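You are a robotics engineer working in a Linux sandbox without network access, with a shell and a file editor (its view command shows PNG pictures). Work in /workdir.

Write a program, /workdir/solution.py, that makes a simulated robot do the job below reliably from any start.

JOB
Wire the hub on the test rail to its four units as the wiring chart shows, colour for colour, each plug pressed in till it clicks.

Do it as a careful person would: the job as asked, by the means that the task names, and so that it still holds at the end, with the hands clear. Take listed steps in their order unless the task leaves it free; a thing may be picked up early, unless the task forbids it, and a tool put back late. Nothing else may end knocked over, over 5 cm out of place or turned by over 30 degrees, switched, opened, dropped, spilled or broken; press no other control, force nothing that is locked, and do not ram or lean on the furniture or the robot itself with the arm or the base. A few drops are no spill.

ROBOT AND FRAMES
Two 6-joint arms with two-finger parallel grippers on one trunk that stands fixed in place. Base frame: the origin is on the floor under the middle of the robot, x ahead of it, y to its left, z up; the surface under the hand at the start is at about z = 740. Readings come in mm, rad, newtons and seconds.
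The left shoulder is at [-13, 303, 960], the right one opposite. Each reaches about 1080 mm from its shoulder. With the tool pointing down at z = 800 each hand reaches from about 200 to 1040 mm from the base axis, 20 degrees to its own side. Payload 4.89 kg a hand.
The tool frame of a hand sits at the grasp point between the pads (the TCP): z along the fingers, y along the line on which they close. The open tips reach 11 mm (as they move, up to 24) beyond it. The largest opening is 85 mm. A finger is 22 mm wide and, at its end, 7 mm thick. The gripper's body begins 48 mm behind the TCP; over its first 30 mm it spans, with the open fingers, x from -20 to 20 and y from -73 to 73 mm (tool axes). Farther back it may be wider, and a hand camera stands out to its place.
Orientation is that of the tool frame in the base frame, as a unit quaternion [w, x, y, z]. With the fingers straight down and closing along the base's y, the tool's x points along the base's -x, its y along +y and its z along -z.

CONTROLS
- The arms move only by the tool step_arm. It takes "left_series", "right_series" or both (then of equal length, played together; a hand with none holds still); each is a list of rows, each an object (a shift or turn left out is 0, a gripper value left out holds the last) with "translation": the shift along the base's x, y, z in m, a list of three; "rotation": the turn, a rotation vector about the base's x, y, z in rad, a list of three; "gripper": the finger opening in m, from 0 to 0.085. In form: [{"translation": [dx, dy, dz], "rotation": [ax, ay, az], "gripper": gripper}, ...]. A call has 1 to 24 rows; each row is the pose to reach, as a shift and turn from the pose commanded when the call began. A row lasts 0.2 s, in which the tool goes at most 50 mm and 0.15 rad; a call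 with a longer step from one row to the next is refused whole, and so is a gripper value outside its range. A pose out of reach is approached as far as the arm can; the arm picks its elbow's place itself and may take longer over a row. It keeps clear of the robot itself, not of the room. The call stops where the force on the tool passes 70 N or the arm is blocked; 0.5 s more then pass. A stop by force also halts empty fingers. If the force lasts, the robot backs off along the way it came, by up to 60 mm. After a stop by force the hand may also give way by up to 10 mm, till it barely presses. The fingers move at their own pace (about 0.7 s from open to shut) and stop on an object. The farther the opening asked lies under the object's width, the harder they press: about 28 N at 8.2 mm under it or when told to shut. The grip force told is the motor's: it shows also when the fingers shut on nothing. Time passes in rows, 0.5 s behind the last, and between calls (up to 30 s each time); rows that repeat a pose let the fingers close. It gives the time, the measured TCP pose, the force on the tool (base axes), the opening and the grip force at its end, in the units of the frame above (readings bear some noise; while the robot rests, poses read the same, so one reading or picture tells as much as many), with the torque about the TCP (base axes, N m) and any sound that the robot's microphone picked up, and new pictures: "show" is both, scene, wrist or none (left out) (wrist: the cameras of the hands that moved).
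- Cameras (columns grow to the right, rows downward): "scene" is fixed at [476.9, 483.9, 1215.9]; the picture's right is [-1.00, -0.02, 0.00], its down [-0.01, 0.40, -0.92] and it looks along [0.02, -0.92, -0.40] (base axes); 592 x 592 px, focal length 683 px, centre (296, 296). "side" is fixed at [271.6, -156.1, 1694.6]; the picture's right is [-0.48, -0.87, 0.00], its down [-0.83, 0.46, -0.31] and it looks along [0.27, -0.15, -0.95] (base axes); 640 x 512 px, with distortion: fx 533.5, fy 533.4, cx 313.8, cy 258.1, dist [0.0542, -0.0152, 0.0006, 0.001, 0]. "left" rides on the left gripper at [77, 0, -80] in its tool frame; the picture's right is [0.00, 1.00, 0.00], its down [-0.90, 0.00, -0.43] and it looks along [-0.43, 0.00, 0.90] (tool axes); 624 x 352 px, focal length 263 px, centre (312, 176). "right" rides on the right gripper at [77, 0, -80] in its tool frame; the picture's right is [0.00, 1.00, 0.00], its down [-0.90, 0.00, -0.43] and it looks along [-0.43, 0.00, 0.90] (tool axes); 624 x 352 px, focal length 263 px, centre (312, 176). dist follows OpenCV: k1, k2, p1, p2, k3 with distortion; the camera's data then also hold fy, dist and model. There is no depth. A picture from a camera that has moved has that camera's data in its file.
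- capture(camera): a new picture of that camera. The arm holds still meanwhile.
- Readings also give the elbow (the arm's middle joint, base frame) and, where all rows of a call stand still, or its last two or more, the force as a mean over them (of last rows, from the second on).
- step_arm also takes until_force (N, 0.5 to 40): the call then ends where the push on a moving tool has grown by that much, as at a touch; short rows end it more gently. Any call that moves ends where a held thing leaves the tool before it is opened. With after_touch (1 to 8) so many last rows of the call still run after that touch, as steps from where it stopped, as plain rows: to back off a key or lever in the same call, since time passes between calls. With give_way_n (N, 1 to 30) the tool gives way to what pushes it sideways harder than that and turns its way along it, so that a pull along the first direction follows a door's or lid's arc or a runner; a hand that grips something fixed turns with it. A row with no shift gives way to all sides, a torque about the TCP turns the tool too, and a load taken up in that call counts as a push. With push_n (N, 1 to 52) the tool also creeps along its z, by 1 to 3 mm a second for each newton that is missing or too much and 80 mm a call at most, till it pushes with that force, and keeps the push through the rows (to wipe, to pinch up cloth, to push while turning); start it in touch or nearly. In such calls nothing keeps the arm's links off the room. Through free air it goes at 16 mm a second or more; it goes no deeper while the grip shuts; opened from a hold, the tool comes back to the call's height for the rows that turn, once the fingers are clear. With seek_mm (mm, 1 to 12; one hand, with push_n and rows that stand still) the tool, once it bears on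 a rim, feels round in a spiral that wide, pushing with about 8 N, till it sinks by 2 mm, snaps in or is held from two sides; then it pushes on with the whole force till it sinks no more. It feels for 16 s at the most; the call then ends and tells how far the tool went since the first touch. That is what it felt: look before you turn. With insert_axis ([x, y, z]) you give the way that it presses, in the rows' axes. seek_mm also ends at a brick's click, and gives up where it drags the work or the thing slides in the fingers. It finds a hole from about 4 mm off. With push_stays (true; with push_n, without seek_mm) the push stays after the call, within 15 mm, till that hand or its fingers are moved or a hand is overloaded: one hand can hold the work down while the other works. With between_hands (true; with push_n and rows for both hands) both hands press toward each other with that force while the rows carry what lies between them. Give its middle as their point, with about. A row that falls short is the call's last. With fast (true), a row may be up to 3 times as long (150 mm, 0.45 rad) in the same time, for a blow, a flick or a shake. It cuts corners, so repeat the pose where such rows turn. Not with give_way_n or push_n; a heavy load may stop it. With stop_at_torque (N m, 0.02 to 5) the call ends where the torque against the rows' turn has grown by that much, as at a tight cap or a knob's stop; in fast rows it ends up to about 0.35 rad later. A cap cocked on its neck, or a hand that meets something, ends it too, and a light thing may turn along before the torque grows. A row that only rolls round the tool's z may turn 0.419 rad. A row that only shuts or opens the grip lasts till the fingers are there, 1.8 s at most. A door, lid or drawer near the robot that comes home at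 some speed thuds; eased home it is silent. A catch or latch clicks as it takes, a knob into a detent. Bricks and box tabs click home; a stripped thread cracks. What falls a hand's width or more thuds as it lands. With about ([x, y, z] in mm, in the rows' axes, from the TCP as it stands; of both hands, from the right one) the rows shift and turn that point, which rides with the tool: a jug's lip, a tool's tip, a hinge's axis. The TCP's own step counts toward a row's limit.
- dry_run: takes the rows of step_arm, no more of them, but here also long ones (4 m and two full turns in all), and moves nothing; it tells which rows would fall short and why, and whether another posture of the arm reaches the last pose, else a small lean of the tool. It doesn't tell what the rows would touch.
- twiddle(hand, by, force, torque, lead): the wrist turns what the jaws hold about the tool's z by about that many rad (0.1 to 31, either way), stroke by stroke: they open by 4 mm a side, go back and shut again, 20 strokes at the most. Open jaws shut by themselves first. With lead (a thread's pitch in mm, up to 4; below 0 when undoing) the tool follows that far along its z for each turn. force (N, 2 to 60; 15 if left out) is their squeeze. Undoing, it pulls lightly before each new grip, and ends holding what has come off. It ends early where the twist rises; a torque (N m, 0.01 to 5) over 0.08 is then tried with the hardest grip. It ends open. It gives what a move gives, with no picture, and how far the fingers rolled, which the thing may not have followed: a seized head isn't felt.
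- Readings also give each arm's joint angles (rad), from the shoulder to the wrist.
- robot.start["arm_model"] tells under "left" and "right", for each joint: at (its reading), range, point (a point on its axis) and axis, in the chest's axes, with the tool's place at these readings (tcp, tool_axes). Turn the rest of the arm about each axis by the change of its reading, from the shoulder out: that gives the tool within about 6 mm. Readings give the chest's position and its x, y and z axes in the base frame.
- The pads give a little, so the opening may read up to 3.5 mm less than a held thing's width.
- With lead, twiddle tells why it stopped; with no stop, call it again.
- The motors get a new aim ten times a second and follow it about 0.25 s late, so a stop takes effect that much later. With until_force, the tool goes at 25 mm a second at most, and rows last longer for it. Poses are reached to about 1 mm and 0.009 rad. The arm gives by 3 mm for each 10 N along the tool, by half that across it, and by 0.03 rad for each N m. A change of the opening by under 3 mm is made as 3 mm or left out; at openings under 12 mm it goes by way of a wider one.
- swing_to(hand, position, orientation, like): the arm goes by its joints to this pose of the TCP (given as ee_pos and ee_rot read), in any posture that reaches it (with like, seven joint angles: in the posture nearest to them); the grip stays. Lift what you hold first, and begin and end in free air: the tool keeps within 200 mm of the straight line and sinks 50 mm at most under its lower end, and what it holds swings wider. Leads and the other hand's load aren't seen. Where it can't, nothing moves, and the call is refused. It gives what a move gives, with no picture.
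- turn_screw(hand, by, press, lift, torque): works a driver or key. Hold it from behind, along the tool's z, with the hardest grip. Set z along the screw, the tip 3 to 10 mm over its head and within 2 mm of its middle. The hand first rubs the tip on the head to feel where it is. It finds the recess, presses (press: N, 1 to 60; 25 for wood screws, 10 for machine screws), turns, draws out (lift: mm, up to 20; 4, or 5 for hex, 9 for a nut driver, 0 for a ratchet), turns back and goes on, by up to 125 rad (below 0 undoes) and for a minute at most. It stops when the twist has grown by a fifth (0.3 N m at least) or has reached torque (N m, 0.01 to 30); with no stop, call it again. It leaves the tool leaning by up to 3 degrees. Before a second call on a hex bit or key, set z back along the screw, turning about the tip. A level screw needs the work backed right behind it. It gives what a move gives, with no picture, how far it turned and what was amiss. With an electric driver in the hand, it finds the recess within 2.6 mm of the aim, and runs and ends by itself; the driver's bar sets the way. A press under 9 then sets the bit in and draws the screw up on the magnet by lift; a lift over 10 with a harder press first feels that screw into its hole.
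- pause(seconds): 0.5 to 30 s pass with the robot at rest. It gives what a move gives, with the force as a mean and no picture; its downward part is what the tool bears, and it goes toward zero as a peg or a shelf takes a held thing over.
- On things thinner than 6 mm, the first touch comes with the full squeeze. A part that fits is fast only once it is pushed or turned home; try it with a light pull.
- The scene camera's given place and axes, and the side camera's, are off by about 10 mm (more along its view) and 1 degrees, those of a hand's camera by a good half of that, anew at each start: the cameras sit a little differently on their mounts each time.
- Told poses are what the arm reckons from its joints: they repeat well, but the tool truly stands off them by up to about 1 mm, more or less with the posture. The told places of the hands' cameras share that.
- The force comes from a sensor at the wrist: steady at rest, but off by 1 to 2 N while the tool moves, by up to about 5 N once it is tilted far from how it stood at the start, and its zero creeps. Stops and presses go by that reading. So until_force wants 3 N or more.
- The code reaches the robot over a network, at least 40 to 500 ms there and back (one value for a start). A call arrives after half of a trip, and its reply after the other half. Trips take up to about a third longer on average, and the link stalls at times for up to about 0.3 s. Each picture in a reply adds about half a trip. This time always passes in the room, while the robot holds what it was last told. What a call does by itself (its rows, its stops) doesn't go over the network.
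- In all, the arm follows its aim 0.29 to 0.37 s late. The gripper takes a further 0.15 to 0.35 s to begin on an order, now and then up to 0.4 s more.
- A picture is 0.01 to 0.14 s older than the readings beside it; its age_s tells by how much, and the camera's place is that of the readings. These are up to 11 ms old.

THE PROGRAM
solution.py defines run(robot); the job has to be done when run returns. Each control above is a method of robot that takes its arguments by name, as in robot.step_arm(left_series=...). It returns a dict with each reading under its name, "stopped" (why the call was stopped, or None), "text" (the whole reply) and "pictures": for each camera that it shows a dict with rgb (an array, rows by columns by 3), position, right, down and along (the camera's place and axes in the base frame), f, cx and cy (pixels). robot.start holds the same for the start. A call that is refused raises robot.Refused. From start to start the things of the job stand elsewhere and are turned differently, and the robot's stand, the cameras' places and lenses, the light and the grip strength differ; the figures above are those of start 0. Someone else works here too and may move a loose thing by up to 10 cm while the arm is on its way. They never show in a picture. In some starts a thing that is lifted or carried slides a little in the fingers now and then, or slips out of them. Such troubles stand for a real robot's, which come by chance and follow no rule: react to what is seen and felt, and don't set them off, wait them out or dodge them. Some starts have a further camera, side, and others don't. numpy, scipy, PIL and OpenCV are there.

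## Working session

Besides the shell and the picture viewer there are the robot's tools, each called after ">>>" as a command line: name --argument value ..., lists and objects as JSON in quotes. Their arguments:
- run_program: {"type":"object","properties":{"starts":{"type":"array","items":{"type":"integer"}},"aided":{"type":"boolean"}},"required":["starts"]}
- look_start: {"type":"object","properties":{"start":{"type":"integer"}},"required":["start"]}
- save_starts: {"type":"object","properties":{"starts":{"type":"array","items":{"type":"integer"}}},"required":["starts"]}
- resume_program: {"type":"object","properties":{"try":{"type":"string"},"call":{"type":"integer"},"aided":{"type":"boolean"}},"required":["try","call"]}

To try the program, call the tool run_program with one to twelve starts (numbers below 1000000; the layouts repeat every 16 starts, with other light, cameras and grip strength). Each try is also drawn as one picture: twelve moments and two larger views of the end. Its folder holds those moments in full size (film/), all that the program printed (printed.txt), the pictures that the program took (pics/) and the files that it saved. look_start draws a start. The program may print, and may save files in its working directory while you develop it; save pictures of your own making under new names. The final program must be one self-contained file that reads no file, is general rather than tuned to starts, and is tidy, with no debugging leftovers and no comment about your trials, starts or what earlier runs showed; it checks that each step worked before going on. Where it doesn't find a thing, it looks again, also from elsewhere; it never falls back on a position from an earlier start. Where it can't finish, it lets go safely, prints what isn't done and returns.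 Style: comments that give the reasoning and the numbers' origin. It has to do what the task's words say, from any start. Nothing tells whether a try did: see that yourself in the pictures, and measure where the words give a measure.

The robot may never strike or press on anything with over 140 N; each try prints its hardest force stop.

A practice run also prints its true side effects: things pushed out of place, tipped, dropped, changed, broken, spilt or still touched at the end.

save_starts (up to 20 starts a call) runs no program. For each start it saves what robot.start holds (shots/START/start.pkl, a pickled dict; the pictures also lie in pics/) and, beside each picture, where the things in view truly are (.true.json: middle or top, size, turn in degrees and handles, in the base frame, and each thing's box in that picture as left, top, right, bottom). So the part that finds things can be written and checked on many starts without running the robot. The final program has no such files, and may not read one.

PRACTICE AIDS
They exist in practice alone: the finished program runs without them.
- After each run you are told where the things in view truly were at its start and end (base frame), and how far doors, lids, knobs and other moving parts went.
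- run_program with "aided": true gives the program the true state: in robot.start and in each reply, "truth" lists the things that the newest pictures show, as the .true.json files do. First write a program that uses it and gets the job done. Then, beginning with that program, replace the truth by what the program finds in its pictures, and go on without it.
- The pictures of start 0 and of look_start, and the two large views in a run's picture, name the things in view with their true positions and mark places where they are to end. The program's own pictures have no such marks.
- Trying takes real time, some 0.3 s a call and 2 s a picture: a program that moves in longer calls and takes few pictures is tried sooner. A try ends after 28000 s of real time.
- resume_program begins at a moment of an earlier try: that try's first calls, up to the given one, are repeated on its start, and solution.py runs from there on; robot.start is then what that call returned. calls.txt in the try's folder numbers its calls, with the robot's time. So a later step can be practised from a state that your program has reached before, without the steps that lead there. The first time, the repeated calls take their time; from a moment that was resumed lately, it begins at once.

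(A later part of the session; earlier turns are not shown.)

```bash
cd /workdir && cat src/f_*.py src/g_*.py src/h_*.py
```

```text
# ---------------------------------------------------------------------------------------------
# A plug's exact pose, by drawing it over the pictures till the drawing fits
# ---------------------------------------------------------------------------------------------

def draw_plug(view, poses, pixels):
    """For each pose, the share of each pixel that each of the plug's 12 near faces covers."""
    eye = poses[0].to_local(view.camera.pos)
    quads, facing = [], []
    for part, (back, front, half_y, half_z) in enumerate(PLUG_PARTS):
        middle, half = np.array([(back + front) / 2, 0, 0]), np.array([(front - back) / 2, half_y, half_z])
        # The sleeve is round: a box that is turned to face the camera has the same outline.
        axes = turn(roll=np.degrees(np.arctan2(-eye[1], eye[2]))) if part == 0 else np.eye(3)
        toward = (eye - middle) @ axes
        for axis in range(3):
            corners = np.roll([[1, -1, -1], [1, 1, -1], [1, 1, 1], [1, -1, 1]], axis, axis=1) * half
            corners[:, axis] *= 1 if toward[axis] > 0 else -1
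            quads.append(corners @ axes.T + middle)
            facing.append(abs(toward[axis]) > half[axis])
    quads = np.float32([view.project(pose.to_world(quads)) for pose in poses])
    sides = np.roll(quads, -1, axis=2) - quads
    inward = sides[..., ::-1] * np.float32([1, -1]) / (np.linalg.norm(sides, axis=-1, keepdims=True) + 1e-6)
    inward *= np.sign(np.sum(inward * (quads.mean(axis=2, keepdims=True) - quads), -1, keepdims=True))
    depth = inward @ np.float32(pixels.T) - np.sum(inward * quads, -1, keepdims=True)
    edge = np.tanh(depth / 0.95) / 2        # an edge is blurred over about two pixels
    faces = np.maximum(edge[:, :, 0] + edge[:, :, 2], 0) * np.maximum(edge[:, :, 1] + edge[:, :, 3], 0)
    faces = (faces * np.float32(facing)[:, None]).reshape(len(poses), 4, 3, -1)
    # The parts stand in a row, so those nearer to the camera along it hide the others.
    free = np.ones((len(poses), 1, len(pixels)), np.float32)
    for part in np.argsort(np.maximum(PLUG_PARTS[:, 0] - eye[0], eye[0] - PLUG_PARTS[:, 1])):
        cover = np.minimum(faces[:, part].sum(axis=1, keepdims=True), 1)
        faces[:, part] *= free
        free = free * (1 - cover)
    return faces.reshape(len(poses), 12, -1).transpose(0, 2, 1)


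class Patch:
    """The pixels round a plug in one look, unmixed into the lead's colour and white. They are
    explained by evenly shaded faces over a background that is smooth on a coarse grid, so
    shadows and clutter do little harm."""

    def __init__(self, look, colour, pose):
        self.view = look.view
        per_mm = look.view.focal / np.linalg.norm(pose.pos - look.eye)
        mask = np.zeros(look.clear.shape, np.uint8)
        cv2.fillConvexPoly(mask, cv2.convexHull(np.int32(look.project(pose.to_world(PLUG_CORNERS)))), 1)
        margin = round(3 + 3 * per_mm)
        mask = cv2.dilate(mask, cv2.getStructuringElement(cv2.MORPH_ELLIPSE, (2 * margin + 1,) * 2))
        self.pixels = np.argwhere(mask)[:, ::-1]
        self.values = np.float32(np.linalg.pinv(np.transpose([PAINT[colour], WHITE])) @ look.light[mask > 0].T)
        cell = self.pixels / (3.0 + 2 * per_mm)
        knots = np.unique(np.concatenate([np.floor(cell) + d for d in itertools.product((0, 1), (0, 1))]), axis=0)
        self.smooth = np.float32(np.prod(np.maximum(1 - abs(cell[:, None] - knots), 0), axis=-1))
        self.ramps = np.float32((self.pixels - look.project(pose.pos)) / (8 * per_mm))
        # The shades' usual values, and how firmly (in pixels' worth) they are held to them: six
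        # coloured faces, six white ones, six ramps over the body's faces, and the background.
        counts = (6, 6, 6, len(knots))
        self.usual = np.float32(np.repeat([[0.8, 0, 0, 0], [0, 0.75, 0, 0.6]], counts, axis=1))
        self.hold = np.float32(np.repeat([[2, 100, 100, 0.1], [20, 1, 3, 0.05]], counts, axis=1))

    def equations(self, poses):
        """The misfit at poses[0] and its least-squares equations for steps to the other poses."""
        faces = draw_plug(self.view, poses, self.pixels)
        free = 1 - faces.sum(axis=2)
        faces = np.dstack([faces, faces[..., 6:9] * self.ramps[:, :1], faces[..., 6:9] * self.ramps[:, 1:]])
        basis = np.hstack([faces[0], free[0, :, None] * self.smooth])
        misfit, matrix, gradient = 0, 0, 0
        for values, usual, hold in zip(self.values, self.usual, self.hold):
            weight = np.ones(len(basis), np.float32)
            for _ in range(2):
                weighted = basis.T * weight
                normal = np.linalg.inv(weighted @ basis + np.diag(hold))
                shades = normal @ (weighted @ values + hold * usual)
                rest = values - basis @ shades
                weight = 1 / (1 + (rest / 0.15) ** 2)
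            slopes = (faces[1:] - faces[0]) @ shades[:18] + (free[1:] - free[0]) * (self.smooth @ shades[18:])
            taken_up = (basis @ (normal @ (weighted @ slopes.T))).T        # by a change of the shades
            misfit += -0.15 ** 2 * np.log(weight).sum() + hold @ (shades - usual) ** 2
            matrix += ((slopes - taken_up) * weight) @ slopes.T
            gradient += (slopes * weight) @ rest
        return misfit, matrix, gradient


def fit_plug(looks, colour, starts, expected, spread):
    """The pose that fits best, from any of the starts. It is drawn to `expected`, which is good
    to `spread` (mm and rad, in the plug's axes). Returns the pose and its misfit per pixel."""
    patches = [Patch(look, colour, expected) for look in looks]
    probe = np.array([0.1, 0.1, 0.1, 0.01, 0.01, 0.01])
    pull = 0.05 * (probe / spread) ** 2     # 0.05 is about the misfit that noise and shading add
    results = []
    for pose in starts:
        for _ in range(12):
            poses = [pose] + [pose.nudged(step) for step in np.diag(probe)]
            misfit, matrix, gradient = map(sum, zip(*(patch.equations(poses) for patch in patches)))
            off = pose.inverse() @ expected
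            off = np.concatenate([off.pos, Rotation.from_matrix(off.rot).as_rotvec()]) / probe
            step = np.linalg.solve(matrix + np.diag(pull + 5e-5), gradient + pull * off)
            pose = pose.nudged(step * probe * min(1.4, 20 / (abs(step).max() + 1e-9)))
            pose = pose.shifted(max(0, -1 - pose.to_world(PLUG_CORNERS)[:, 2].min()) * UP)     # not in the bench
            if abs(step).max() < 0.3:
                break
        results.append((misfit + pull @ off ** 2, pose))
    misfit, pose = min(results, key=lambda result: result[0])
    return pose, misfit / sum(len(patch.pixels) for patch in patches)


# ---------------------------------------------------------------------------------------------
# The chart
# ---------------------------------------------------------------------------------------------

def read_chart(view):
    """The two sockets of each colour, or None if this view doesn't show them plainly.

    The chart draws the units in their order on the rail, with a line going down from each
    socket. So a level cut just under the sockets meets eight lines, whose colours tell it all."""
    rays = view.rays(view.pixels)
    behind_rail = view.camera.pos + rays * (60 - view.camera.pos[0]) / np.maximum(rays[..., :1], 1e-3)
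    on_chart = behind_rail[..., 2] > 75     # over the units, so no real lead is read
    if on_chart.sum() < 2000:
        return None
    bright = view.rgb[on_chart & (view.darkest > np.percentile(view.darkest[on_chart], 80))]
    tints = tint_maps(view.rgb * np.float32(WHITE / np.median(bright, axis=0)))
    tally = Counter()
    for row in range(len(on_chart)):
        lines = []
        for colour, tint in tints.items():
            runs = ndimage.find_objects(ndimage.label((tint[row] > 0.45) & on_chart[row])[0])
            lines += [(view.on_level([run.start, row], -1e3)[1], colour) for run, in runs if 2 <= run.stop - run.start <= 14]
        order = tuple(colour for _, colour in sorted(lines, reverse=True))
        if sorted(order) == sorted(COLOURS * 2):
            tally[order] += 1
    if not tally or max(tally.values()) < max(3, 0.7 * sum(tally.values())):
        return None
    order = tally.most_common(1)[0][0]
    return {colour: [name for name, drawn in zip(SOCKETS, order) if drawn == colour] for colour in COLOURS}


# ---------------------------------------------------------------------------------------------
# What lies on the bench
# ---------------------------------------------------------------------------------------------

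PLUG_SKIN = np.array([(x, y, z) for x in (-7, -2.5, 2.5, 7) for y in (-6, -2, 2, 6) for z in (-3, 3)]
                     + [(x, y, 0) for x in (-11, 13) for y in (-3, 3)], float)


def seated_pose(socket):
    """A plug that is home: its body touches the socket's face."""
    return Pose(socket_point(socket) - [8, 0, 0], np.eye(3))


def right_way_up(plug):
    """A plug looks the same after half a turn about its nose; take the axes with z upward."""
    return plug if plug.rot[2, 2] >= 0 else plug.nudged([0, 0, 0, np.pi, 0, 0])


def settled(plug):
    """A plug that is seen to lie nearly flat on the bench does so exactly."""
    yaw, pitch, roll = angles(plug.rot)
    flat = plug.pos[2] < 6 and abs(pitch) < 5 and abs(roll) < 7
    return Pose([*plug.pos[:2], 5.0], turn(yaw)) if flat else plug


def nearest_looks(looks, plug, count):
    """The nearest looks in which the fingers hide little of this plug."""
    corners = plug.to_world(PLUG_CORNERS)
    clear = [look for look in looks if sample(look.clear, look.project(corners)).mean() > 0.8]
    return sorted(clear, key=lambda look: np.linalg.norm(look.eye - plug.pos))[:count]


def likeness_at(looks, colour, plug):
    return float(plug_likeness(looks, colour, plug.pos[None], right_way_up(plug).rot[None])[0])


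def is_home(looks, colour, socket):
    """Whether a plug sits in the socket. One that has come unlatched stands out by 4.5 mm."""
    home = seated_pose(socket)
    if likeness_at(looks, colour, home) < 0.25:
        return False
    near = nearest_looks(looks, home, 3)
    spread = np.array([5, 1, 1, 0.05, 0.1, 0.15])
    return not near or fit_plug(near, colour, [home], home, spread)[0].pos[0] > home.pos[0] - 3.5


Sighting = namedtuple("Sighting", "colour pose likeness misfit")


class Scene:
    """The cables and the loose plugs, as a round of looks shows them."""

    def __init__(self, looks, seated):
        self.cables = {colour: find_cable(looks, colour) for colour in COLOURS}
        self.coarse_cables = {colour: thinned(cable, 4.0) for colour, cable in self.cables.items()}
        self.seated = {socket: colour for socket, colour in seated.items() if is_home(looks, colour, socket)}
        self.waiting = {colour for colour in COLOURS if self.ends_left(colour) == 2}
        sightings = [sighting for colour in COLOURS for sighting in self.sight_plugs(looks, colour)]
        # A cable that passes a foreign plug's nose looks like a boot on it. Of two claims to one
        # white body, that one stands whose drawing fits better.
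        sightings = [s for s in sightings if not any(
            np.linalg.norm(other.pose.pos - s.pose.pos) < 9.5 and other.misfit < s.misfit for other in sightings)]
        sightings.sort(key=lambda s: -s.likeness)
        self.loose = {colour: [s.pose for s in sightings if s.colour == colour][:self.ends_left(colour)]
                      for colour in COLOURS}

    def ends_left(self, colour):
        return 2 - list(self.seated.values()).count(colour)

    def anchors(self, colour):
        return [seated_pose(socket) for socket, wired in self.seated.items() if wired == colour]

    def missing(self):
        """The colours of which a plug is neither home nor seen."""
        return [colour for colour in COLOURS if len(self.loose[colour]) < self.ends_left(colour)]

    def hidden_plugs(self, colour):
        """A guess at a plug that isn't seen: it lies where the cable from the other one ends."""
        cable, known = self.cables[colour], self.anchors(colour) + self.loose[colour]
        if len(known) != 1 or len(cable) < 30:
            return []
        way = way_along(cable, known[0].pos)(cable)
        way[way > 1.2 * LEAD_LENGTH] = 0
        if way.max() < 200:
            return []
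        end, before = cable[way.argmax()], cable[abs(way - way.max() + 25).argmin()]
        return [Pose(end, turn(heading_of(end - before))).nudged([11, 0, 0, 0, 0, 0])]

    def sight_plugs(self, looks, colour):
        if not self.ends_left(colour):
            return
        for likeness, rough in find_plugs(looks, colour, self.cables[colour]):
            near = nearest_looks(looks, rough, 4)
            wired = any(np.linalg.norm(rough.pos - seated_pose(socket).pos) < 14 for socket in self.seated)
            if likeness < 0.4 or wired or not near:
                continue
            starts = [rough @ Pose(np.zeros(3), turn(roll=roll)) for roll in (0, 60, -60)]
            pose, misfit = fit_plug(near, colour, starts, rough, np.array([5, 5, 5, 3, 0.5, 0.5]))
            likeness = likeness_at(looks, colour, pose)
            if likeness > 0.45:
                yield Sighting(colour, settled(right_way_up(pose)), likeness, misfit)

    def points(self, colour):
        """Points on one lead, with its plugs."""
        plugs = self.loose[colour] + self.anchors(colour)
        return np.concatenate([self.coarse_cables[colour]] + [plug.to_world(PLUG_SKIN) for plug in plugs])

    def others(self, colour):
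        return np.concatenate([self.points(other) for other in COLOURS if other != colour])
```

```bash
cd /workdir && cat src/i_*.py
```

```text
# ---------------------------------------------------------------------------------------------
# Choosing where to take hold
# ---------------------------------------------------------------------------------------------

PLUG_OPENING = 23.0         # 4 mm of play on each side of the body
CABLE_OPENING = 16.0
CARRY_HEIGHT = 76.0         # a wired lead arches up to 60 mm over the bench
ARCH_REACH = 140.0          # and out to 130 mm from the sockets
STAND_OFF = 19.0            # from home; the nose is then 12 mm before the socket, and both show

# A grip's cost is about the number of points of other things, 4 mm apart, that the fingers meet.
ROOMY, CROWDED = 3.5, 6.0

Grip = namedtuple("Grip", "cost tool opening on_bench")


def hand_outline(opening):
    """Points on the gripper, the wrist, the gripper's cable box and the camera (tool frame)."""
    tiers = gripper_tiers(opening)
    points = []
    for height in [*range(0, 100, 6), 39, 55, 88, 130, 180, 240, 300]:
        _, x, y = max(tier for tier in tiers if tier[0] <= height)
        points += [(i * x, j * y, TIP - height) for i in (-1, 0, 1) for j in (-1, 0, 1) if i or j]
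    return np.concatenate([points, box_corners((-66, -20, -135), (-40, 20, -85)),
                           box_corners((50, -24, -112), (104, 24, -66))])


def room(points):
    """The least distance of the points from what stands fixed on the bench."""
    x, y, z = points.T
    beside = abs(y) - 250
    return min(np.max([-x, z - 73, 39 - z, beside], axis=0).min(),          # the units
               np.max([8 - x, z - 40, beside], axis=0).min(),               # the rail under them
               np.max([28 - x, z - 130, beside], axis=0).min(),             # their aerials
               np.max([0.81 * (60 + 0.72 * z - x), z - 270], axis=0).min(),     # the leaning chart
               np.max([315 - y, z - 80], axis=0).min(),                     # other work, to the left
               (y - WALL).min())


def reachable(tool, outline, margin):
    return tool.to_world(WRIST)[1] >= WRIST_LIMIT and room(tool.to_world(outline)) >= margin


def yaw_of(tool):
    return angles(tool.rot @ TOOL_DOWN)[0]


def backed(tool, distance):
    return tool.shifted(-distance * tool.rot[:, 2])


def raised(tool, height):
    """The tool, drawn back along its fingers till their tips are at least this high."""
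    return backed(tool, max(0, height - tool.to_world([0, 0, TIP])[2]) / -tool.rot[2, 2])


def intrusion(tool, opening, points):
    """How deep each point lies inside the gripper (mm; below 0 outside)."""
    x, y, z = tool.to_local(points).T
    return np.max([np.min([half_x - abs(x), half_y - abs(y), TIP - z - height], axis=0)
                   for height, half_x, half_y in gripper_tiers(opening)], axis=0)


def crowding(tool, opening, points):
    """How much of these points is in the gripper's way as it comes down along its fingers.
    A cable that only the upper parts meet is brushed aside and counts less, unless a socket
    holds it there."""
    by_the_tips = tool.to_local(points)[:, 2] > TIP - 18
    stiff = (points[:, 0] > -55) & (points[:, 2] > 40)
    share = np.clip((intrusion(tool, opening, points) + 3.5) / 3, 0, 1)
    return float(np.sum(share * np.where(by_the_tips | stiff, 1, 0.15)))


def roll_in_hand(held):
    """By how much (rad) a held plug is off square with the pads, about its nose."""
    return -np.arcsin(held.rot[1, 2])


def between_pads(held, roll):
    """A plug's pose in the hand, as the pads allow it: along them and centred."""
    nose = held.rot[:, 0] * [1, 0, 1]
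    nose /= np.linalg.norm(nose)
    rot = np.transpose([nose, [0, 1, 0], np.cross(nose, [0, 1, 0])]) @ spin([roll, 0, 0])
    # A tilted grip bears on the body's upper edge and mid side: 2 mm above the plug's middle.
    return Pose([held.pos[0], 2 * np.sin(roll), held.pos[2]], rot)


def once_gripped(tool, plug):
    """A plug's pose in the hand when the pads have shut on it. If they are tilted against it, it
    turns toward them by 3 degrees before friction holds it."""
    held = tool.inverse() @ plug
    roll = roll_in_hand(held)
    return between_pads(held, roll - np.clip(roll, -np.radians(3), np.radians(3)))


def tool_for_plug(socket, held):
    """The tool's pose with the held plug home in the socket, or None if there is none.

    Near the wall the tool may have to lean more than the plug asks, by up to the slot's play of
    2.5 degrees. If the plug has tipped nose up in the pads, levelling it would bring the fingers
    against the unit; then its tip is set to the slot as it is, and the slot levels it."""
    tip, outline = Pose([15, 0, 0], np.eye(3)), hand_outline(15)
    for pitch, roll in itertools.product(range(0, 13, 2), np.arange(0, -2.6, -0.5)):
        tool = seated_pose(socket) @ tip @ Pose(np.zeros(3), turn(0, pitch, roll)) @ (held @ tip).inverse()
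        if reachable(tool, outline, -0.5):
            return tool
    return None


def grip_on_plug(scene, colour, plug, socket):
    """The best grip across a plug's body that also gets it into the socket (if one is given).

    The pads end 3.5 mm short of the body's front, to stay off the socket's face. Tilted by 15.5
    degrees about the nose, one pad takes the body's upper edge and the other's tip its side. That
    keeps the wrist off the wall at the last socket, where it takes 11 degrees with the plug level."""
    own = scene.points(colour)
    x, y, z = plug.to_local(own).T
    between_jaws = ((x > -17) & (x < 16) & (np.hypot(y, z) < 9.5)) | ((x > -45) & (x <= -17) & (abs(y) < 7.5))
    points = np.concatenate([own[~between_jaws], scene.others(colour)])
    outline = hand_outline(PLUG_OPENING)
    grips = []
    for lean, tilt in itertools.product((2, 12, 22), (0, -6, 6, -15.5)):
        down = turn(roll=tilt) @ -UP
        rot = turn(roll=tilt) @ turn(pitch=lean) @ TOOL_DOWN
        tips = np.array([4.5 - 11 * np.cos(np.radians(lean)), 0, 0])
        tool = plug @ Pose(tips - TIP * rot[:, 2], rot)
        # From the plug's axis the tips go down to the bench, or as deep as suits the grip.
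        sinks, deepest = -(plug.rot @ down)[2], 8 if tilt > -10 else 0.5
        if sinks < 0.6:
            continue
        to_bench = (tool.to_world(outline)[:, 2].min() - 0.3) / sinks
        depth = min(to_bench, deepest)
        tool = tool.shifted(plug.rot @ down * depth)
        overlap = depth + 5 - 7.4 * abs(np.sin(np.radians(tilt))) + 5 * np.sin(np.radians(lean))
        if overlap < 2 or not (reachable(tool, outline, 2) and reachable(raised(tool, 90), outline, 10)):
            continue
        if socket and not tool_for_plug(socket, once_gripped(tool, plug)):
            continue
        cost = crowding(tool, PLUG_OPENING, points) + 0.05 * lean + 0.3 * np.sqrt(abs(tilt)) + 0.25 * max(0, 7 - overlap)
        grips.append(Grip(cost, tool, PLUG_OPENING, to_bench < deepest))
    return min(grips, key=lambda grip: grip.cost, default=None)


def carry_path(tool, held, socket, first_end):
    """The poses that bring a held plug over the wired leads and down before its socket."""
    front = tool_for_plug(socket, held).shifted([-STAND_OFF, 0, 0])
    over = front.shifted((CARRY_HEIGHT - SOCKET_HEIGHT) * UP)
    start = tool.shifted(max(0, CARRY_HEIGHT - (tool @ held).pos[2]) * UP)
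    if first_end:
        # Sideways first, so that the other end is dragged along outside the arches.
        way = Pose([min(start.pos[0], -70), *over.pos[1:]], over.rot)
    else:
        # The lead is too short for a detour. The hand has turned before it nears the units.
        way = Pose(over.pos + (start.pos - over.pos) * 0.25, over.rot)
        way.pos[0] = min(way.pos[0], -60)
    return start, way, over, front


def grip_on_cable(scene, colour, motion, unwanted):
    """The best grip on a cable for dragging it by `motion`. `unwanted` rates a point for it.
    The tool may lean along the cable, which reaches what lies by the wall."""
    cable, own, others = scene.cables[colour], scene.points(colour), scene.others(colour)
    arches = others[others[:, 2] > 18]
    outline = hand_outline(CABLE_OPENING)
    best = None
    for point in sorted(thinned(cable, 6.0), key=unwanted):
        if unwanted(point) >= (best.cost if best else np.inf):
            break
        near = cable[np.linalg.norm(cable - point, axis=1) < 9]
        if len(near) < 5 or any(np.linalg.norm(plug.pos - point) < 34 for plug in scene.loose[colour]):
            continue
        middle = near.mean(axis=0)
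        yaw = heading_of(np.linalg.svd(near[:, :2] - middle[:2])[2][0])
        x, y, z = Pose(middle, turn(yaw)).to_local(own).T
        points = np.concatenate([own[(abs(y) > 6) | (abs(z) > 25)], others])
        for flip, lean in itertools.product((0, 180), (-15, 15, -30, 30, -45)):
            rot = turn(yaw + flip, lean) @ TOOL_DOWN
            # The pads' lowest corners go 10 mm under the cable, or down to the bench.
            corner = rot @ [11 * np.sign(lean), 0, TIP]
            tool = Pose([*middle[:2], max(middle[2] - 10, 0.3)] - corner, rot)
            end = motion @ tool
            cost = unwanted(point) + 0.03 * abs(lean) + 0.002 * abs(yaw_of(tool))
            # The last joint allows these yaws anywhere over the work area.
            if (best and best.cost < cost or not -130 < yaw_of(tool) < 150 or not -130 < yaw_of(end) < 150
                    or abs(yaw_of(end) - yaw_of(tool)) > 150 or tool.to_world(outline)[:, 2].min() < 0
                    or not all(reachable(pose, outline, 6) for pose in (tool, raised(tool, 90), end))):
                continue
            # On its way the gripper would hook a wired lead's arch and pull it out.
            way = [tool.towards(end, share) for share in np.linspace(0.15, 1, 7)]
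            if any((intrusion(pose, 3, arches) > 8).any() for pose in way):
                continue
            cost += crowding(tool, CABLE_OPENING, points) + 0.3 * crowding(end, CABLE_OPENING, others)
            if not best or cost < best.cost:
                best = Grip(cost, tool, CABLE_OPENING, middle[2] < 10)
    return best


def flat_motion(start, heading, end, new_heading):
    """The motion over the bench that takes a point and a heading (degrees) to new ones."""
    return Pose([*end[:2], 0], turn(new_heading)) @ Pose([*start[:2], 0], turn(heading)).inverse()


def is_parked(scene, colour):
    """Whether a waiting lead is beyond the arches' reach, with a plug that is free of the wall."""
    plugs = scene.loose[colour] + scene.hidden_plugs(colour)
    return (len(plugs) == 2 and all(plug.pos[0] < -ARCH_REACH for plug in plugs)
            and any(plug.pos[1] > WRIST_LIMIT + 10 for plug in plugs))


def lanes(scene):
    """For each lead that has to move a place along the rail, near its own and 95 mm from the next
    (a lead lies about 50 mm wide, and a finger needs room beside it)."""
    middles = {colour: cable[:, 1].mean() for colour, cable in scene.cables.items() if len(cable)}
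    if not middles:
        return {}
    order = sorted(middles, key=middles.get)
    steps = 95.0 * np.arange(len(order))
    even = isotonic_regression([middles[colour] for colour in order] - steps).x
    places = np.clip(even, -105, 250 - steps[-1]) + steps
    return {colour: place for colour, place in zip(order, places)
            if abs(place - middles[colour]) > 20 or not is_parked(scene, colour)}


def free_lane(scene, colour, near, enough):
    """A place along the rail, near the given one, with `enough` room to the other leads."""
    others = cKDTree(scene.others(colour)[:, :2])

    def worth(y):
        room_beside = others.query([(x, y) for x in range(-340, -170, 20)])[0].min()
        return min(room_beside, enough) - 0.05 * abs(y - near)

    return max(np.arange(-100, 240, 10.0), key=worth)


# ---------------------------------------------------------------------------------------------
# Choosing the order. A lead is a springy U, so its second plug follows the first; where that
# one comes to lie decides whether it can be taken.
# ---------------------------------------------------------------------------------------------

def side_of(plug, other):
    """1 if the other plug's leg of the U lies to the left of this one's, else -1."""
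    return 1 if other.to_world([-90, 0, 0])[1] > plug.to_world([-90, 0, 0])[1] else -1


def trouble_of_start(scene, colour, plug, socket, chart, waiting):
    """How awkward a lead's second end gets if it is begun with this plug and socket, while the
    `waiting` leads lie where they are and the rest are wired."""
    # The tilted grip for a socket by the wall holds best while the lead's other end is free.
    trouble = 10 * any(SOCKETS[second] < WRIST_LIMIT for second in chart[colour] if second != socket)
    for other in scene.loose[colour]:
        if other is plug:
            continue
        side = side_of(plug, other)
        away = side * (plug.pos[1] - SOCKETS[socket])
        # A plug that is carried toward its fellow closes the U and overturns it.
        trouble += np.clip(-0.3 * away, 0, 10)
        # Carried away from it, it opens the U. The fellow stays 112 mm before the socket and as
        # far aside, or trails by up to 205 and 150 mm after a long way.
        lag = np.exp(-max(away, 0) / 95)
        x, y = -205 + 93 * lag, SOCKETS[socket] + side * (150 - 38 * lag)
        trouble += 0.1 * (max(0, WRIST_LIMIT - 60 - y) + max(0, y - 270))
        for lead in set(COLOURS) - {colour}:
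            if lead in waiting:
                gap = np.linalg.norm(scene.points(lead)[:, :2] - [x, y], axis=1).min(initial=45)
                trouble += 0.15 * (45 - gap)
            else:
                a, b = (SOCKETS[end] for end in chart[lead])
                trouble += 10 * max(0, 1.3 - np.hypot(x / ARCH_REACH, (y - (a + b) / 2) / (abs(a - b) / 2 + 15)))
    return trouble


def outlook(scene, chart, waiting):
    """The least trouble in all, over the orders in which the waiting leads may be wired."""
    return min((outlook(scene, chart, waiting - {colour})
                + min((trouble_of_start(scene, colour, plug, socket, chart, waiting)
                       for plug in scene.loose[colour] for socket in chart[colour]), default=0)
                for colour in waiting), default=0)
```

```bash
cd /workdir && cat src/j_*.py
```

```text
# ---------------------------------------------------------------------------------------------
# The job
# ---------------------------------------------------------------------------------------------

def camera_at(x, y, z, yaw, pitch):
    """The tool's pose that puts its camera here (it rides at 77, 0, -80)."""
    rot = turn(yaw, pitch) @ TOOL_DOWN
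    return Pose(np.array([x, y, z]) - rot @ [77, 0, -80], rot)


# Camera places, as for camera_at. The first ones face the sockets from different sides and
# slopes, which tells the camera's mounting from the rail's place.
RAIL_VIEWS = [(-150, 150, 165, -42, 35), (-150, 90, 200, 20, 20), (-190, 0, 130, 0, 48),
              (-150, -90, 200, -20, 20), (-150, -105, 165, 40, 30), (-105, 0, 210, 0, 8)]
CHART_VIEWS = [(-130, 0, 240, 0, 58), (-130, 90, 270, 0, 60), (-130, -90, 270, 0, 60), (-200, 0, 320, 0, 60)]
# These show each part of the work area at least three times.
BENCH_VIEWS = [(-45, -140, 290, 0, -20), (-60, 10, 290, 0, -20), (-45, 160, 290, 0, -20),
               (-210, 190, 290, 0, -20), (-270, 70, 290, 0, -20), (-190, -50, 290, 0, -20),
               (-260, -140, 290, 0, -20)]
# Nearer ones for a plug that those don't show; the first three see in under the units.
SECOND_VIEWS = [(-160, -130, 220, 0, 10), (-160, 20, 220, 0, 10), (-160, 170, 220, 0, 10),
                (-130, 230, 240, 0, -20), (-130, 90, 240, 0, -20), (-130, -90, 240, 0, -20)]

PARKING = -335.0        # where a waiting lead's bend is put; the bench ends at -390
ROUNDS = 70             # of looking and acting; a smooth job takes 13
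SNAG = 6.0             # N; a lead weighs next to nothing, so this much means it is caught

Drag = namedtuple("Drag", "cost colour grip motion")


class GiveUp(Exception):
    pass


class Wiring:
    def __init__(self, robot):
        self.hand = Hand(robot, "right")
        self.chart = {}
        self.seated = {}            # socket: colour
        self.tries = Counter()
        self.lanes = None

    # ---- Getting ready ----

    def find_rail(self):
        """Find the rail and calibrate the camera on it. The hand goes low only after this."""
        hand = self.hand
        for x, y, z in [(490, -270, 160), (520, -200, 200), (440, -300, 220), (560, -100, 200)]:
            first = hand.look(camera_at(x, y, BENCH_GUESS + z, 0, 52), grip=0)
            rail, match = search_rail(first, Pose([x + 250, y, BENCH_GUESS], np.eye(3)), 130, 130,
                                      np.arange(-12, 13, 1.0), np.arange(-15, 16, 3.0))
            if match < 0.5:
                continue
            hand.wrist_limit = rail.pos[1] + WRIST_LIMIT
            views, rails = [first], [rail]
            for place in RAIL_VIEWS:
                views.append(hand.look(rail @ camera_at(*place)))
                rails.append(search_rail(views[-1], rail, 30, 30, np.arange(-3, 3.1, 0.5), np.arange(-12, 13, 2.0))[0])
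            rail, mount, sightings, miss = fit_rail_and_mount(views, rails)
            if sightings >= 25 and miss < 0.5 and abs(mount[:3]).max() < 25 and abs(rail.pos[2] - BENCH_GUESS) < 15:
                hand.mount, hand.wrist_limit = mount, WRIST_LIMIT
                hand.work_in(rail)
                return
        raise GiveUp("the test rail was not found")

    def find_chart(self):
        for place in CHART_VIEWS:
            self.chart = read_chart(self.hand.look(camera_at(*place))) or {}
            if self.chart:
                return
        raise GiveUp("the wiring chart could not be read")

    def survey(self):
        """Look the bench over, with the fingers shut so that they hide little."""
        hand = self.hand
        hand.move(raised(hand.aim, 100), rest=0)
        places = [camera_at(*place) for place in BENCH_VIEWS]
        nearest = np.argmin([np.linalg.norm(place.pos - hand.aim.pos) for place in places])
        looks = [Look(hand.look(place, grip=0)) for place in places[nearest:] + places[:nearest]]
        scene = Scene(looks, self.seated)
        if scene.missing() or scene.seated != self.seated:
            scene = Scene(looks + [Look(hand.look(camera_at(*place))) for place in SECOND_VIEWS], self.seated)
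        self.seated = dict(scene.seated)
        return scene

    # ---- Taking hold and letting go ----

    def go_over(self, grip, distance):
        """Open the fingers and bring them to this distance from the grip."""
        self.hand.move(raised(backed(grip.tool, distance), 100), grip=grip.opening, rest=0)
        return self.hand.move(backed(grip.tool, distance), step=25, until_force=SNAG)

    def close_on(self, grip):
        """Go down into the grip, feeling for the bench, and shut. False if something was in the way."""
        hand = self.hand
        if not hand.move(backed(grip.tool, 4), step=5, until_force=5):
            return False
        if not hand.move(backed(grip.tool, -2.5 if grip.on_bench else 0), step=0.8, until_force=4):
            if (grip.tool.pos - hand.aim.pos) @ grip.tool.rot[:, 2] > 3:
                return False
            hand.move(hand.aim.shifted(0.4 * UP))
        hand.move(grip=0, rest=7)
        return True

    def let_go(self, opening):
        """Open a little, and wider once clear, so that no cable stays caught between the fingers."""
        hand = self.hand
        hand.move(grip=opening, rest=5)
        hand.move(backed(hand.aim, 20), step=10)
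        hand.move(raised(hand.aim, 110), step=15, grip=50, rest=0)

    # ---- Dragging a lead by its cable ----

    def drag(self, purpose, plans):
        """Carry out the best of these plans that the arm can do. Returns whether there was one."""
        hand = self.hand
        for _, colour, grip, motion in sorted(filter(None, plans), key=lambda plan: plan.cost):
            end = motion @ grip.tool
            if not hand.can_go(raised(grip.tool, 100), grip.tool, end, raised(end, 110)):
                continue
            self.tries[purpose, colour] += 1
            self.tries["wire", colour] = 0
            if self.go_over(grip, 12) and self.close_on(grip) and 1 < hand.width < 7:
                self.lanes.pop(colour, None)
                start = hand.aim.shifted(6 * UP)    # clear of cables that lie in the way
                if hand.move(start, motion @ start, step=10, until_force=SNAG):
                    hand.move(motion @ start.shifted(-4.5 * UP), step=2, until_force=5)
            self.let_go(CABLE_OPENING)
            return True
        return False

    def plan_parking(self, scene, colour):
        """A plan to draw a lead back by its bend into its lane, or None."""
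        cable, plugs = scene.cables[colour], scene.loose[colour] + scene.hidden_plugs(colour)
        ends = np.array([plug.pos for plug in plugs]) if plugs else cable[[cable[:, 0].argmax()]]
        bend = cable[cKDTree(ends).query(cable)[0].argmax()]
        lane = self.lanes[colour] if colour in self.lanes else free_lane(scene, colour, bend[1], 60)
        heading = heading_of(ends.mean(axis=0) - bend)
        motion = flat_motion(bend, heading, [PARKING, lane], heading - np.clip(heading, -60, 60))
        grip = grip_on_cable(scene, colour, motion, lambda point: 0.06 * np.linalg.norm(point - bend))
        # From the left first: the lanes keep off the wall, so they lie further left than the leads.
        return grip and Drag(grip.cost - 0.003 * lane + self.tries["park", colour], colour, grip, motion)

    def park_a_lead(self, scene):
        """Wired leads arch over the bench before the rail, and would trap what lies there. So the
        waiting leads are drawn back first. Returns whether there was one to draw back."""
        due = [colour for colour in COLOURS if colour in scene.waiting and len(scene.cables[colour]) > 30
               and (colour in self.lanes or not is_parked(scene, colour)) and self.tries["park", colour] < 3]
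        return self.drag("park", [self.plan_parking(scene, colour) for colour in due])

    def free_plug(self, scene, colour, plug):
        """Drag a plug that can't be taken where it lies, by its cable, to an open place."""
        along = way_along(scene.cables[colour], plug.pos)
        own = scene.points(colour)
        others = cKDTree(np.concatenate([scene.others(colour), own[along(own) > 120]])[:, :2])
        heading = angles(plug.rot)[0]
        new_heading = heading - np.clip(heading - np.clip(heading, -45, 45), -50, 50)

        def slack(point, motion):
            """What is to spare of the cable to a wired end, which 7 N would pull out. The cable
            leaves its socket straight, so only 85 % of its length are counted."""
            return min([0.85 * (LEAD_LENGTH - along(point)) - np.linalg.norm(motion.to_world(point) - anchor.pos)
                        for anchor in scene.anchors(colour)], default=np.inf)

        motions = []
        for place in itertools.product(np.arange(-290, -90, 15.0), np.arange(-130, 270, 15.0)):
            motion = flat_motion(plug.pos, heading, place, new_heading)
            way = np.linalg.norm(place - plug.pos[:2])
            # A lead springs back by some way, so each new try goes further.
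            if way > 25 + 15 * self.tries["free", colour] and slack(plug.to_world([-45, 0, 0]), motion) > 0:
                gap = others.query(place)[0]
                motions.append((0.01 * way + 0.1 * max(0, 40 - gap) + 0.02 * max(0, place[0] + 140), motion))
        plans = []
        for cost, motion in sorted(motions, key=lambda rated: rated[0])[:24:3]:
            grip = grip_on_cable(scene, colour, motion, lambda point: (
                0.04 * abs(along(point) - 40) if along(point) < 150 and slack(point, motion) > 0 else np.inf))
            if grip and grip.cost < CROWDED:
                plans.append(Drag(cost + grip.cost, colour, grip, motion))
        return self.drag("free", plans)

    # ---- Wiring ----

    def pick_plug(self, colour, plug, grip):
        """Take a plug, after a last look: it may have been moved. Returns its pose in the hand."""
        hand = self.hand
        if not self.go_over(grip, 22):
            return None
        look = Look(hand.look())
        now = settled(fit_plug([look], colour, [plug], plug, np.array([3, 3, 0.1, 0.02, 0.02, 0.15]))[0])
        if np.linalg.norm(now.pos - plug.pos) > 4 or boot_seen(look, colour, now) < 0.4:
            return None
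        grip = grip._replace(tool=flat_motion(plug.pos, angles(plug.rot)[0], now.pos, angles(now.rot)[0]) @ grip.tool)
        hand.move(backed(grip.tool, 14), rest=0)
        if not self.close_on(grip) or not 13 < hand.width < 18:
            return None
        return once_gripped(hand.pose, now)

    def see_held(self, look, colour, held):
        """The plug's pose in the hand as this look shows it; None if it isn't plainly there."""
        before = expected = look.view.tool @ held
        for _ in range(3):
            starts = [expected] + [expected.nudged([x, 0, 0, 0, pitch, 0]) for x in (-3, 3) for pitch in (-0.3, 0.3)]
            plug = fit_plug([look], colour, starts, expected, np.array([3, 1, 1, 0.03, 0.05, 0.03]))[0]
            if np.linalg.norm(plug.pos - expected.pos) < 2.5:
                break
            expected = plug
        if boot_seen(look, colour, plug) < 0.4 or np.linalg.norm(plug.pos - expected.pos) > 2.5:
            return None
        # One picture tells the distance poorly (to 0.9 mm, and 1.5 mm too far as the pads cover
        # the body's edges). So the known distance is kept, the more the less the plug has moved.
        sight = plug.to_world([12, 0, 0]) - look.eye
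        sight /= np.linalg.norm(sight)
        back = before.pos - plug.pos
        moved = np.linalg.norm(np.cross(back, sight) @ look.view.tool.rot[:, 1])
        trust = 0.9 ** 2 / (0.9 ** 2 + 0.3 ** 2 + (1.5 * moved) ** 2)
        plug = plug.shifted(sight * (trust * (back @ sight) - (1 - trust) * 1.5))
        seen = look.view.tool.inverse() @ plug
        centred = between_pads(seen, roll_in_hand(held))
        # The pads centre the plug. If it still shows aside, half of that is the camera's error,
        # which puts the socket aside just as much; keeping it in the plug's place cancels it.
        aside = seen.to_world([11, 0, 0])[1] - centred.to_world([11, 0, 0])[1]
        return centred.shifted([0, np.clip(aside / 2, -1, 1), 0])

    def draw_back(self, held):
        """If the held plug's nose is in a socket, pull it out straight."""
        x, _, z = (self.hand.aim @ held).pos
        if x > -20 and z > 40:
            self.hand.move(self.hand.aim.shifted([-14, 0, 0]), step=1.5)

    def carry(self, socket, held, first_end):
        self.draw_back(held)
        return bool(tool_for_plug(socket, held)) and self.hand.move(
            *carry_path(self.hand.aim, held, socket, first_end), step=10, until_force=SNAG)

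    def line_up(self, colour, socket, held):
        """Set the nose before the socket, by looks that show both. Returns the plug's pose in the
        hand and the tool's pose at which it would be home, or None twice."""
        hand = self.hand
        for _ in range(3):
            look = Look(hand.look())
            held = self.see_held(look, colour, held)
            home = held and tool_for_plug(socket, held)
            if not home:
                return None, None
            mouth = spot_socket(look.view, Pose(np.zeros(3), np.eye(3)), socket, 2.5)
            if mouth is not None:
                # This sighting is about as good as the rail's calibration: take their mean.
                home = home.shifted((mouth - socket_point(socket)) / 2)
            front = home.shifted([-STAND_OFF, 0, 0])
            near = np.linalg.norm(front.pos - hand.aim.pos) < 2.5 and np.linalg.norm(swing_between(hand.aim, front)) < 0.08
            if near:
                break
            if not hand.move(front, step=3, until_force=SNAG):
                return None, None
        return held, home

    def press_home(self, home):
        """Push the nose in, in steps of up to 5 N (the arm gives), till the latch clicks.

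        The slot takes it with a force that rises to 15 N over 4.5 mm, while the rim doesn't yield.
        Each step also gives way to the sideways force, so the slot's bevel centres the nose."""
        hand = self.hand
        hand.move(home.shifted([-10.5, 0, 0]), step=3, rest=3)
        zero, touch, force = hand.force, None, np.zeros(3)
        # At 3 mm beyond home the plug has slid in the fingers, and they are about to meet the unit.
        while hand.pose.pos[0] < home.pos[0] + 3 and not hand.clicked:
            hand.move(hand.aim.shifted([1.5, *(0.2 * force[1:] * (touch is not None))]), rest=3)
            force = hand.force - zero
            if touch is None and -force[0] > 2:
                touch = hand.pose.pos[0]
            if -force[0] > 11.5 and -force[0] > min(26, 11.5 + 5 * max(0, hand.pose.pos[0] - touch - 0.7)):
                break
        clicked = hand.clicked
        hand.move(hand.aim.shifted([hand.pose.pos[0] - hand.aim.pos[0], 0, 0]), step=1.5, rest=2)
        return clicked

    def insert(self, colour, socket, held):
        """Try for the slot, which takes the nose from 1 mm and 3 degrees off: at the aim, then
        round it, and with more and less of a tilted grip's roll (no picture tells it that well)."""
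        hand, roll = self.hand, roll_in_hand(held)
        for side, up, share in [(0, 0, 1), (0, -1, 1), (0, 1, 1), (0, 0, 1.2), (-1, 0, 1), (1, 0, 1), (0, 0, 0.5)]:
            held, home = self.line_up(colour, socket, between_pads(held, share * roll))
            if not home:
                return False
            if self.press_home(home.shifted([0, side, up])):
                return True
            hand.move(hand.aim.shifted([home.pos[0] - STAND_OFF - hand.aim.pos[0], 0, 0]), step=2)
        return False

    def lay_down(self, spot, *way):
        """Bring the held plug this way and down, till it or the fingers touch the bench."""
        hand = self.hand
        if hand.move(*way, step=10, until_force=SNAG) and hand.move(raised(spot, 18), step=10, until_force=SNAG):
            hand.move(spot.shifted(UP), step=1.5, until_force=4)

    def empty_hand(self):
        """Set down whatever is still held, clear of the units, and let go."""
        hand = self.hand
        if 1 < hand.width < 18:
            over = hand.aim.shifted([min(0, -60 - hand.aim.pos[0]), 0, 0])
            self.lay_down(over.shifted((4 - over.to_world([0, 0, TIP])[2]) * UP), over)
            self.let_go(PLUG_OPENING)

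    def wire(self, scene, colour, plug, socket, grip):
        """Take a plug to its socket. Returns False, with nothing moved, if the arm can't."""
        hand, first_end = self.hand, scene.ends_left(colour) == 2
        path = carry_path(grip.tool, once_gripped(grip.tool, plug), socket, first_end)
        if not hand.can_go(raised(grip.tool, 100), grip.tool, *path):
            return False
        self.tries["wire", colour] += 1
        held = self.pick_plug(colour, plug, grip)
        if held and self.carry(socket, held, first_end) and self.insert(colour, socket, held):
            self.seated[socket] = colour
            self.tries["wire", colour] = self.tries["free", colour] = 0
        elif held and hand.width > 8:
            # Back to where it was taken, which is a free place, for a fresh grip.
            spot = grip.tool.shifted([min(0, -50 - grip.tool.pos[0]), 0, 0])
            self.lay_down(spot, raised(hand.aim, CARRY_HEIGHT), raised(spot, CARRY_HEIGHT))
        self.let_go(PLUG_OPENING)
        return True

    def lay_anew(self, scene, colour):
        """Lift a lead by one plug, even a wired one, till it hangs free of the others and
        untwists; then lay it in the widest gap. Returns whether it could be taken."""
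        hand = self.hand
        lane = free_lane(scene, colour, 50, 150)
        plans = [(grip_on_plug(scene, colour, plug, None), plug) for plug in scene.anchors(colour) or scene.loose[colour]]
        for grip, plug in sorted((plan for plan in plans if plan[0]), key=lambda plan: plan[0].cost):
            spot = raised(Pose([-190, lane, 5], np.eye(3)) @ plug.inverse() @ grip.tool, 3)
            high = spot.shifted([-40, 0, 290])
            if grip.cost < 10 and hand.can_go(raised(grip.tool, 100), grip.tool, raised(grip.tool, 100), high, spot):
                self.tries["anew", colour] += 1
                held = self.pick_plug(colour, plug, grip)
                if held:
                    self.draw_back(held)
                    self.seated = {socket: wired for socket, wired in self.seated.items() if wired != colour}
                    self.lay_down(spot, raised(hand.aim, CARRY_HEIGHT), high)
                    self.lanes.pop(colour, None)
                    for count in ("park", "free", "wire"):
                        self.tries[count, colour] = 0
                self.let_go(PLUG_OPENING)
                return True
        return False

    def options(self, scene, colour):
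        """Each way to go on with a lead, best first, as (cost, plug, socket, grip or None)."""
        sockets = [socket for socket in self.chart[colour] if socket not in scene.seated]
        options = []
        for plug, socket in itertools.product(scene.loose[colour], sockets):
            grip = grip_on_plug(scene, colour, plug, socket)
            cost = min(grip.cost, 8) if grip else 8
            if len(sockets) == 2:
                cost += trouble_of_start(scene, colour, plug, socket, self.chart, scene.waiting)
            options.append((cost, plug, socket, grip))
        options += [(25, plug, None, None) for plug in scene.hidden_plugs(colour)]
        return sorted(options, key=lambda option: option[0])

    def go_on_with(self, scene, colour, options):
        """Wire an end of this lead, or else better its lie. Returns whether anything was done."""
        failed, freed, relaid = (self.tries[count, colour] for count in ("wire", "free", "anew"))
        begun = scene.ends_left(colour) == 1
        for _, plug, socket, grip in options:
            if grip and grip.cost < ROOMY and failed < 2 and self.wire(scene, colour, plug, socket, grip):
                return True
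            # A begun lead's plug that stands on edge is held so by the cable's twist.
            on_edge = begun and abs(angles(plug.rot)[2]) > 55
            if freed < 2 and not on_edge and self.free_plug(scene, colour, plug):
                return True
            if grip and grip.cost < CROWDED + 2 * relaid and failed < 2 and self.wire(scene, colour, plug, socket, grip):
                return True
        return relaid < 3 and self.lay_anew(scene, colour)

    def wire_an_end(self, scene):
        """Finish a lead that is begun, else begin the one that leaves the least trouble."""
        plans = []
        for colour in filter(scene.ends_left, COLOURS):
            options = self.options(scene, colour)
            rank = options[0][0] if options else 30
            rank += 4 * self.tries["anew", colour] + outlook(scene, self.chart, scene.waiting - {colour})
            plans.append((colour in scene.waiting, rank, colour, options))
        return any(self.go_on_with(scene, colour, options) for _, _, colour, options in sorted(plans))

    def work(self):
        self.find_rail()
        self.find_chart()
        for _ in range(ROUNDS):
            scene = self.survey()
            if len(self.seated) == len(SOCKETS):
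                return
            if self.lanes is None:
                self.lanes = lanes(scene)
            if not (self.park_a_lead(scene) or self.wire_an_end(scene)):
                # Nothing is left to try: start counting afresh.
                self.tries = Counter(idle=self.tries["idle"] + 1)
                if self.tries["idle"] > 3:
                    break
        raise GiveUp("no way was found to go on")


def run(robot):
    job = Wiring(robot)
    try:
        # The right arm does the job; the left one may start in its way, and goes to its own side.
        left = Hand(robot, "left")
        if not any(left.move(Pose([420, y, 1120], TOOL_DOWN)) for y in (330, 400)):
            raise GiveUp("the left arm could not make room")
        job.work()
    except (GiveUp, robot.Refused) as reason:
        job.empty_hand()
        print("Not done:", reason, "- still empty:", ", ".join(s for s in SOCKETS if s not in job.seated))
```

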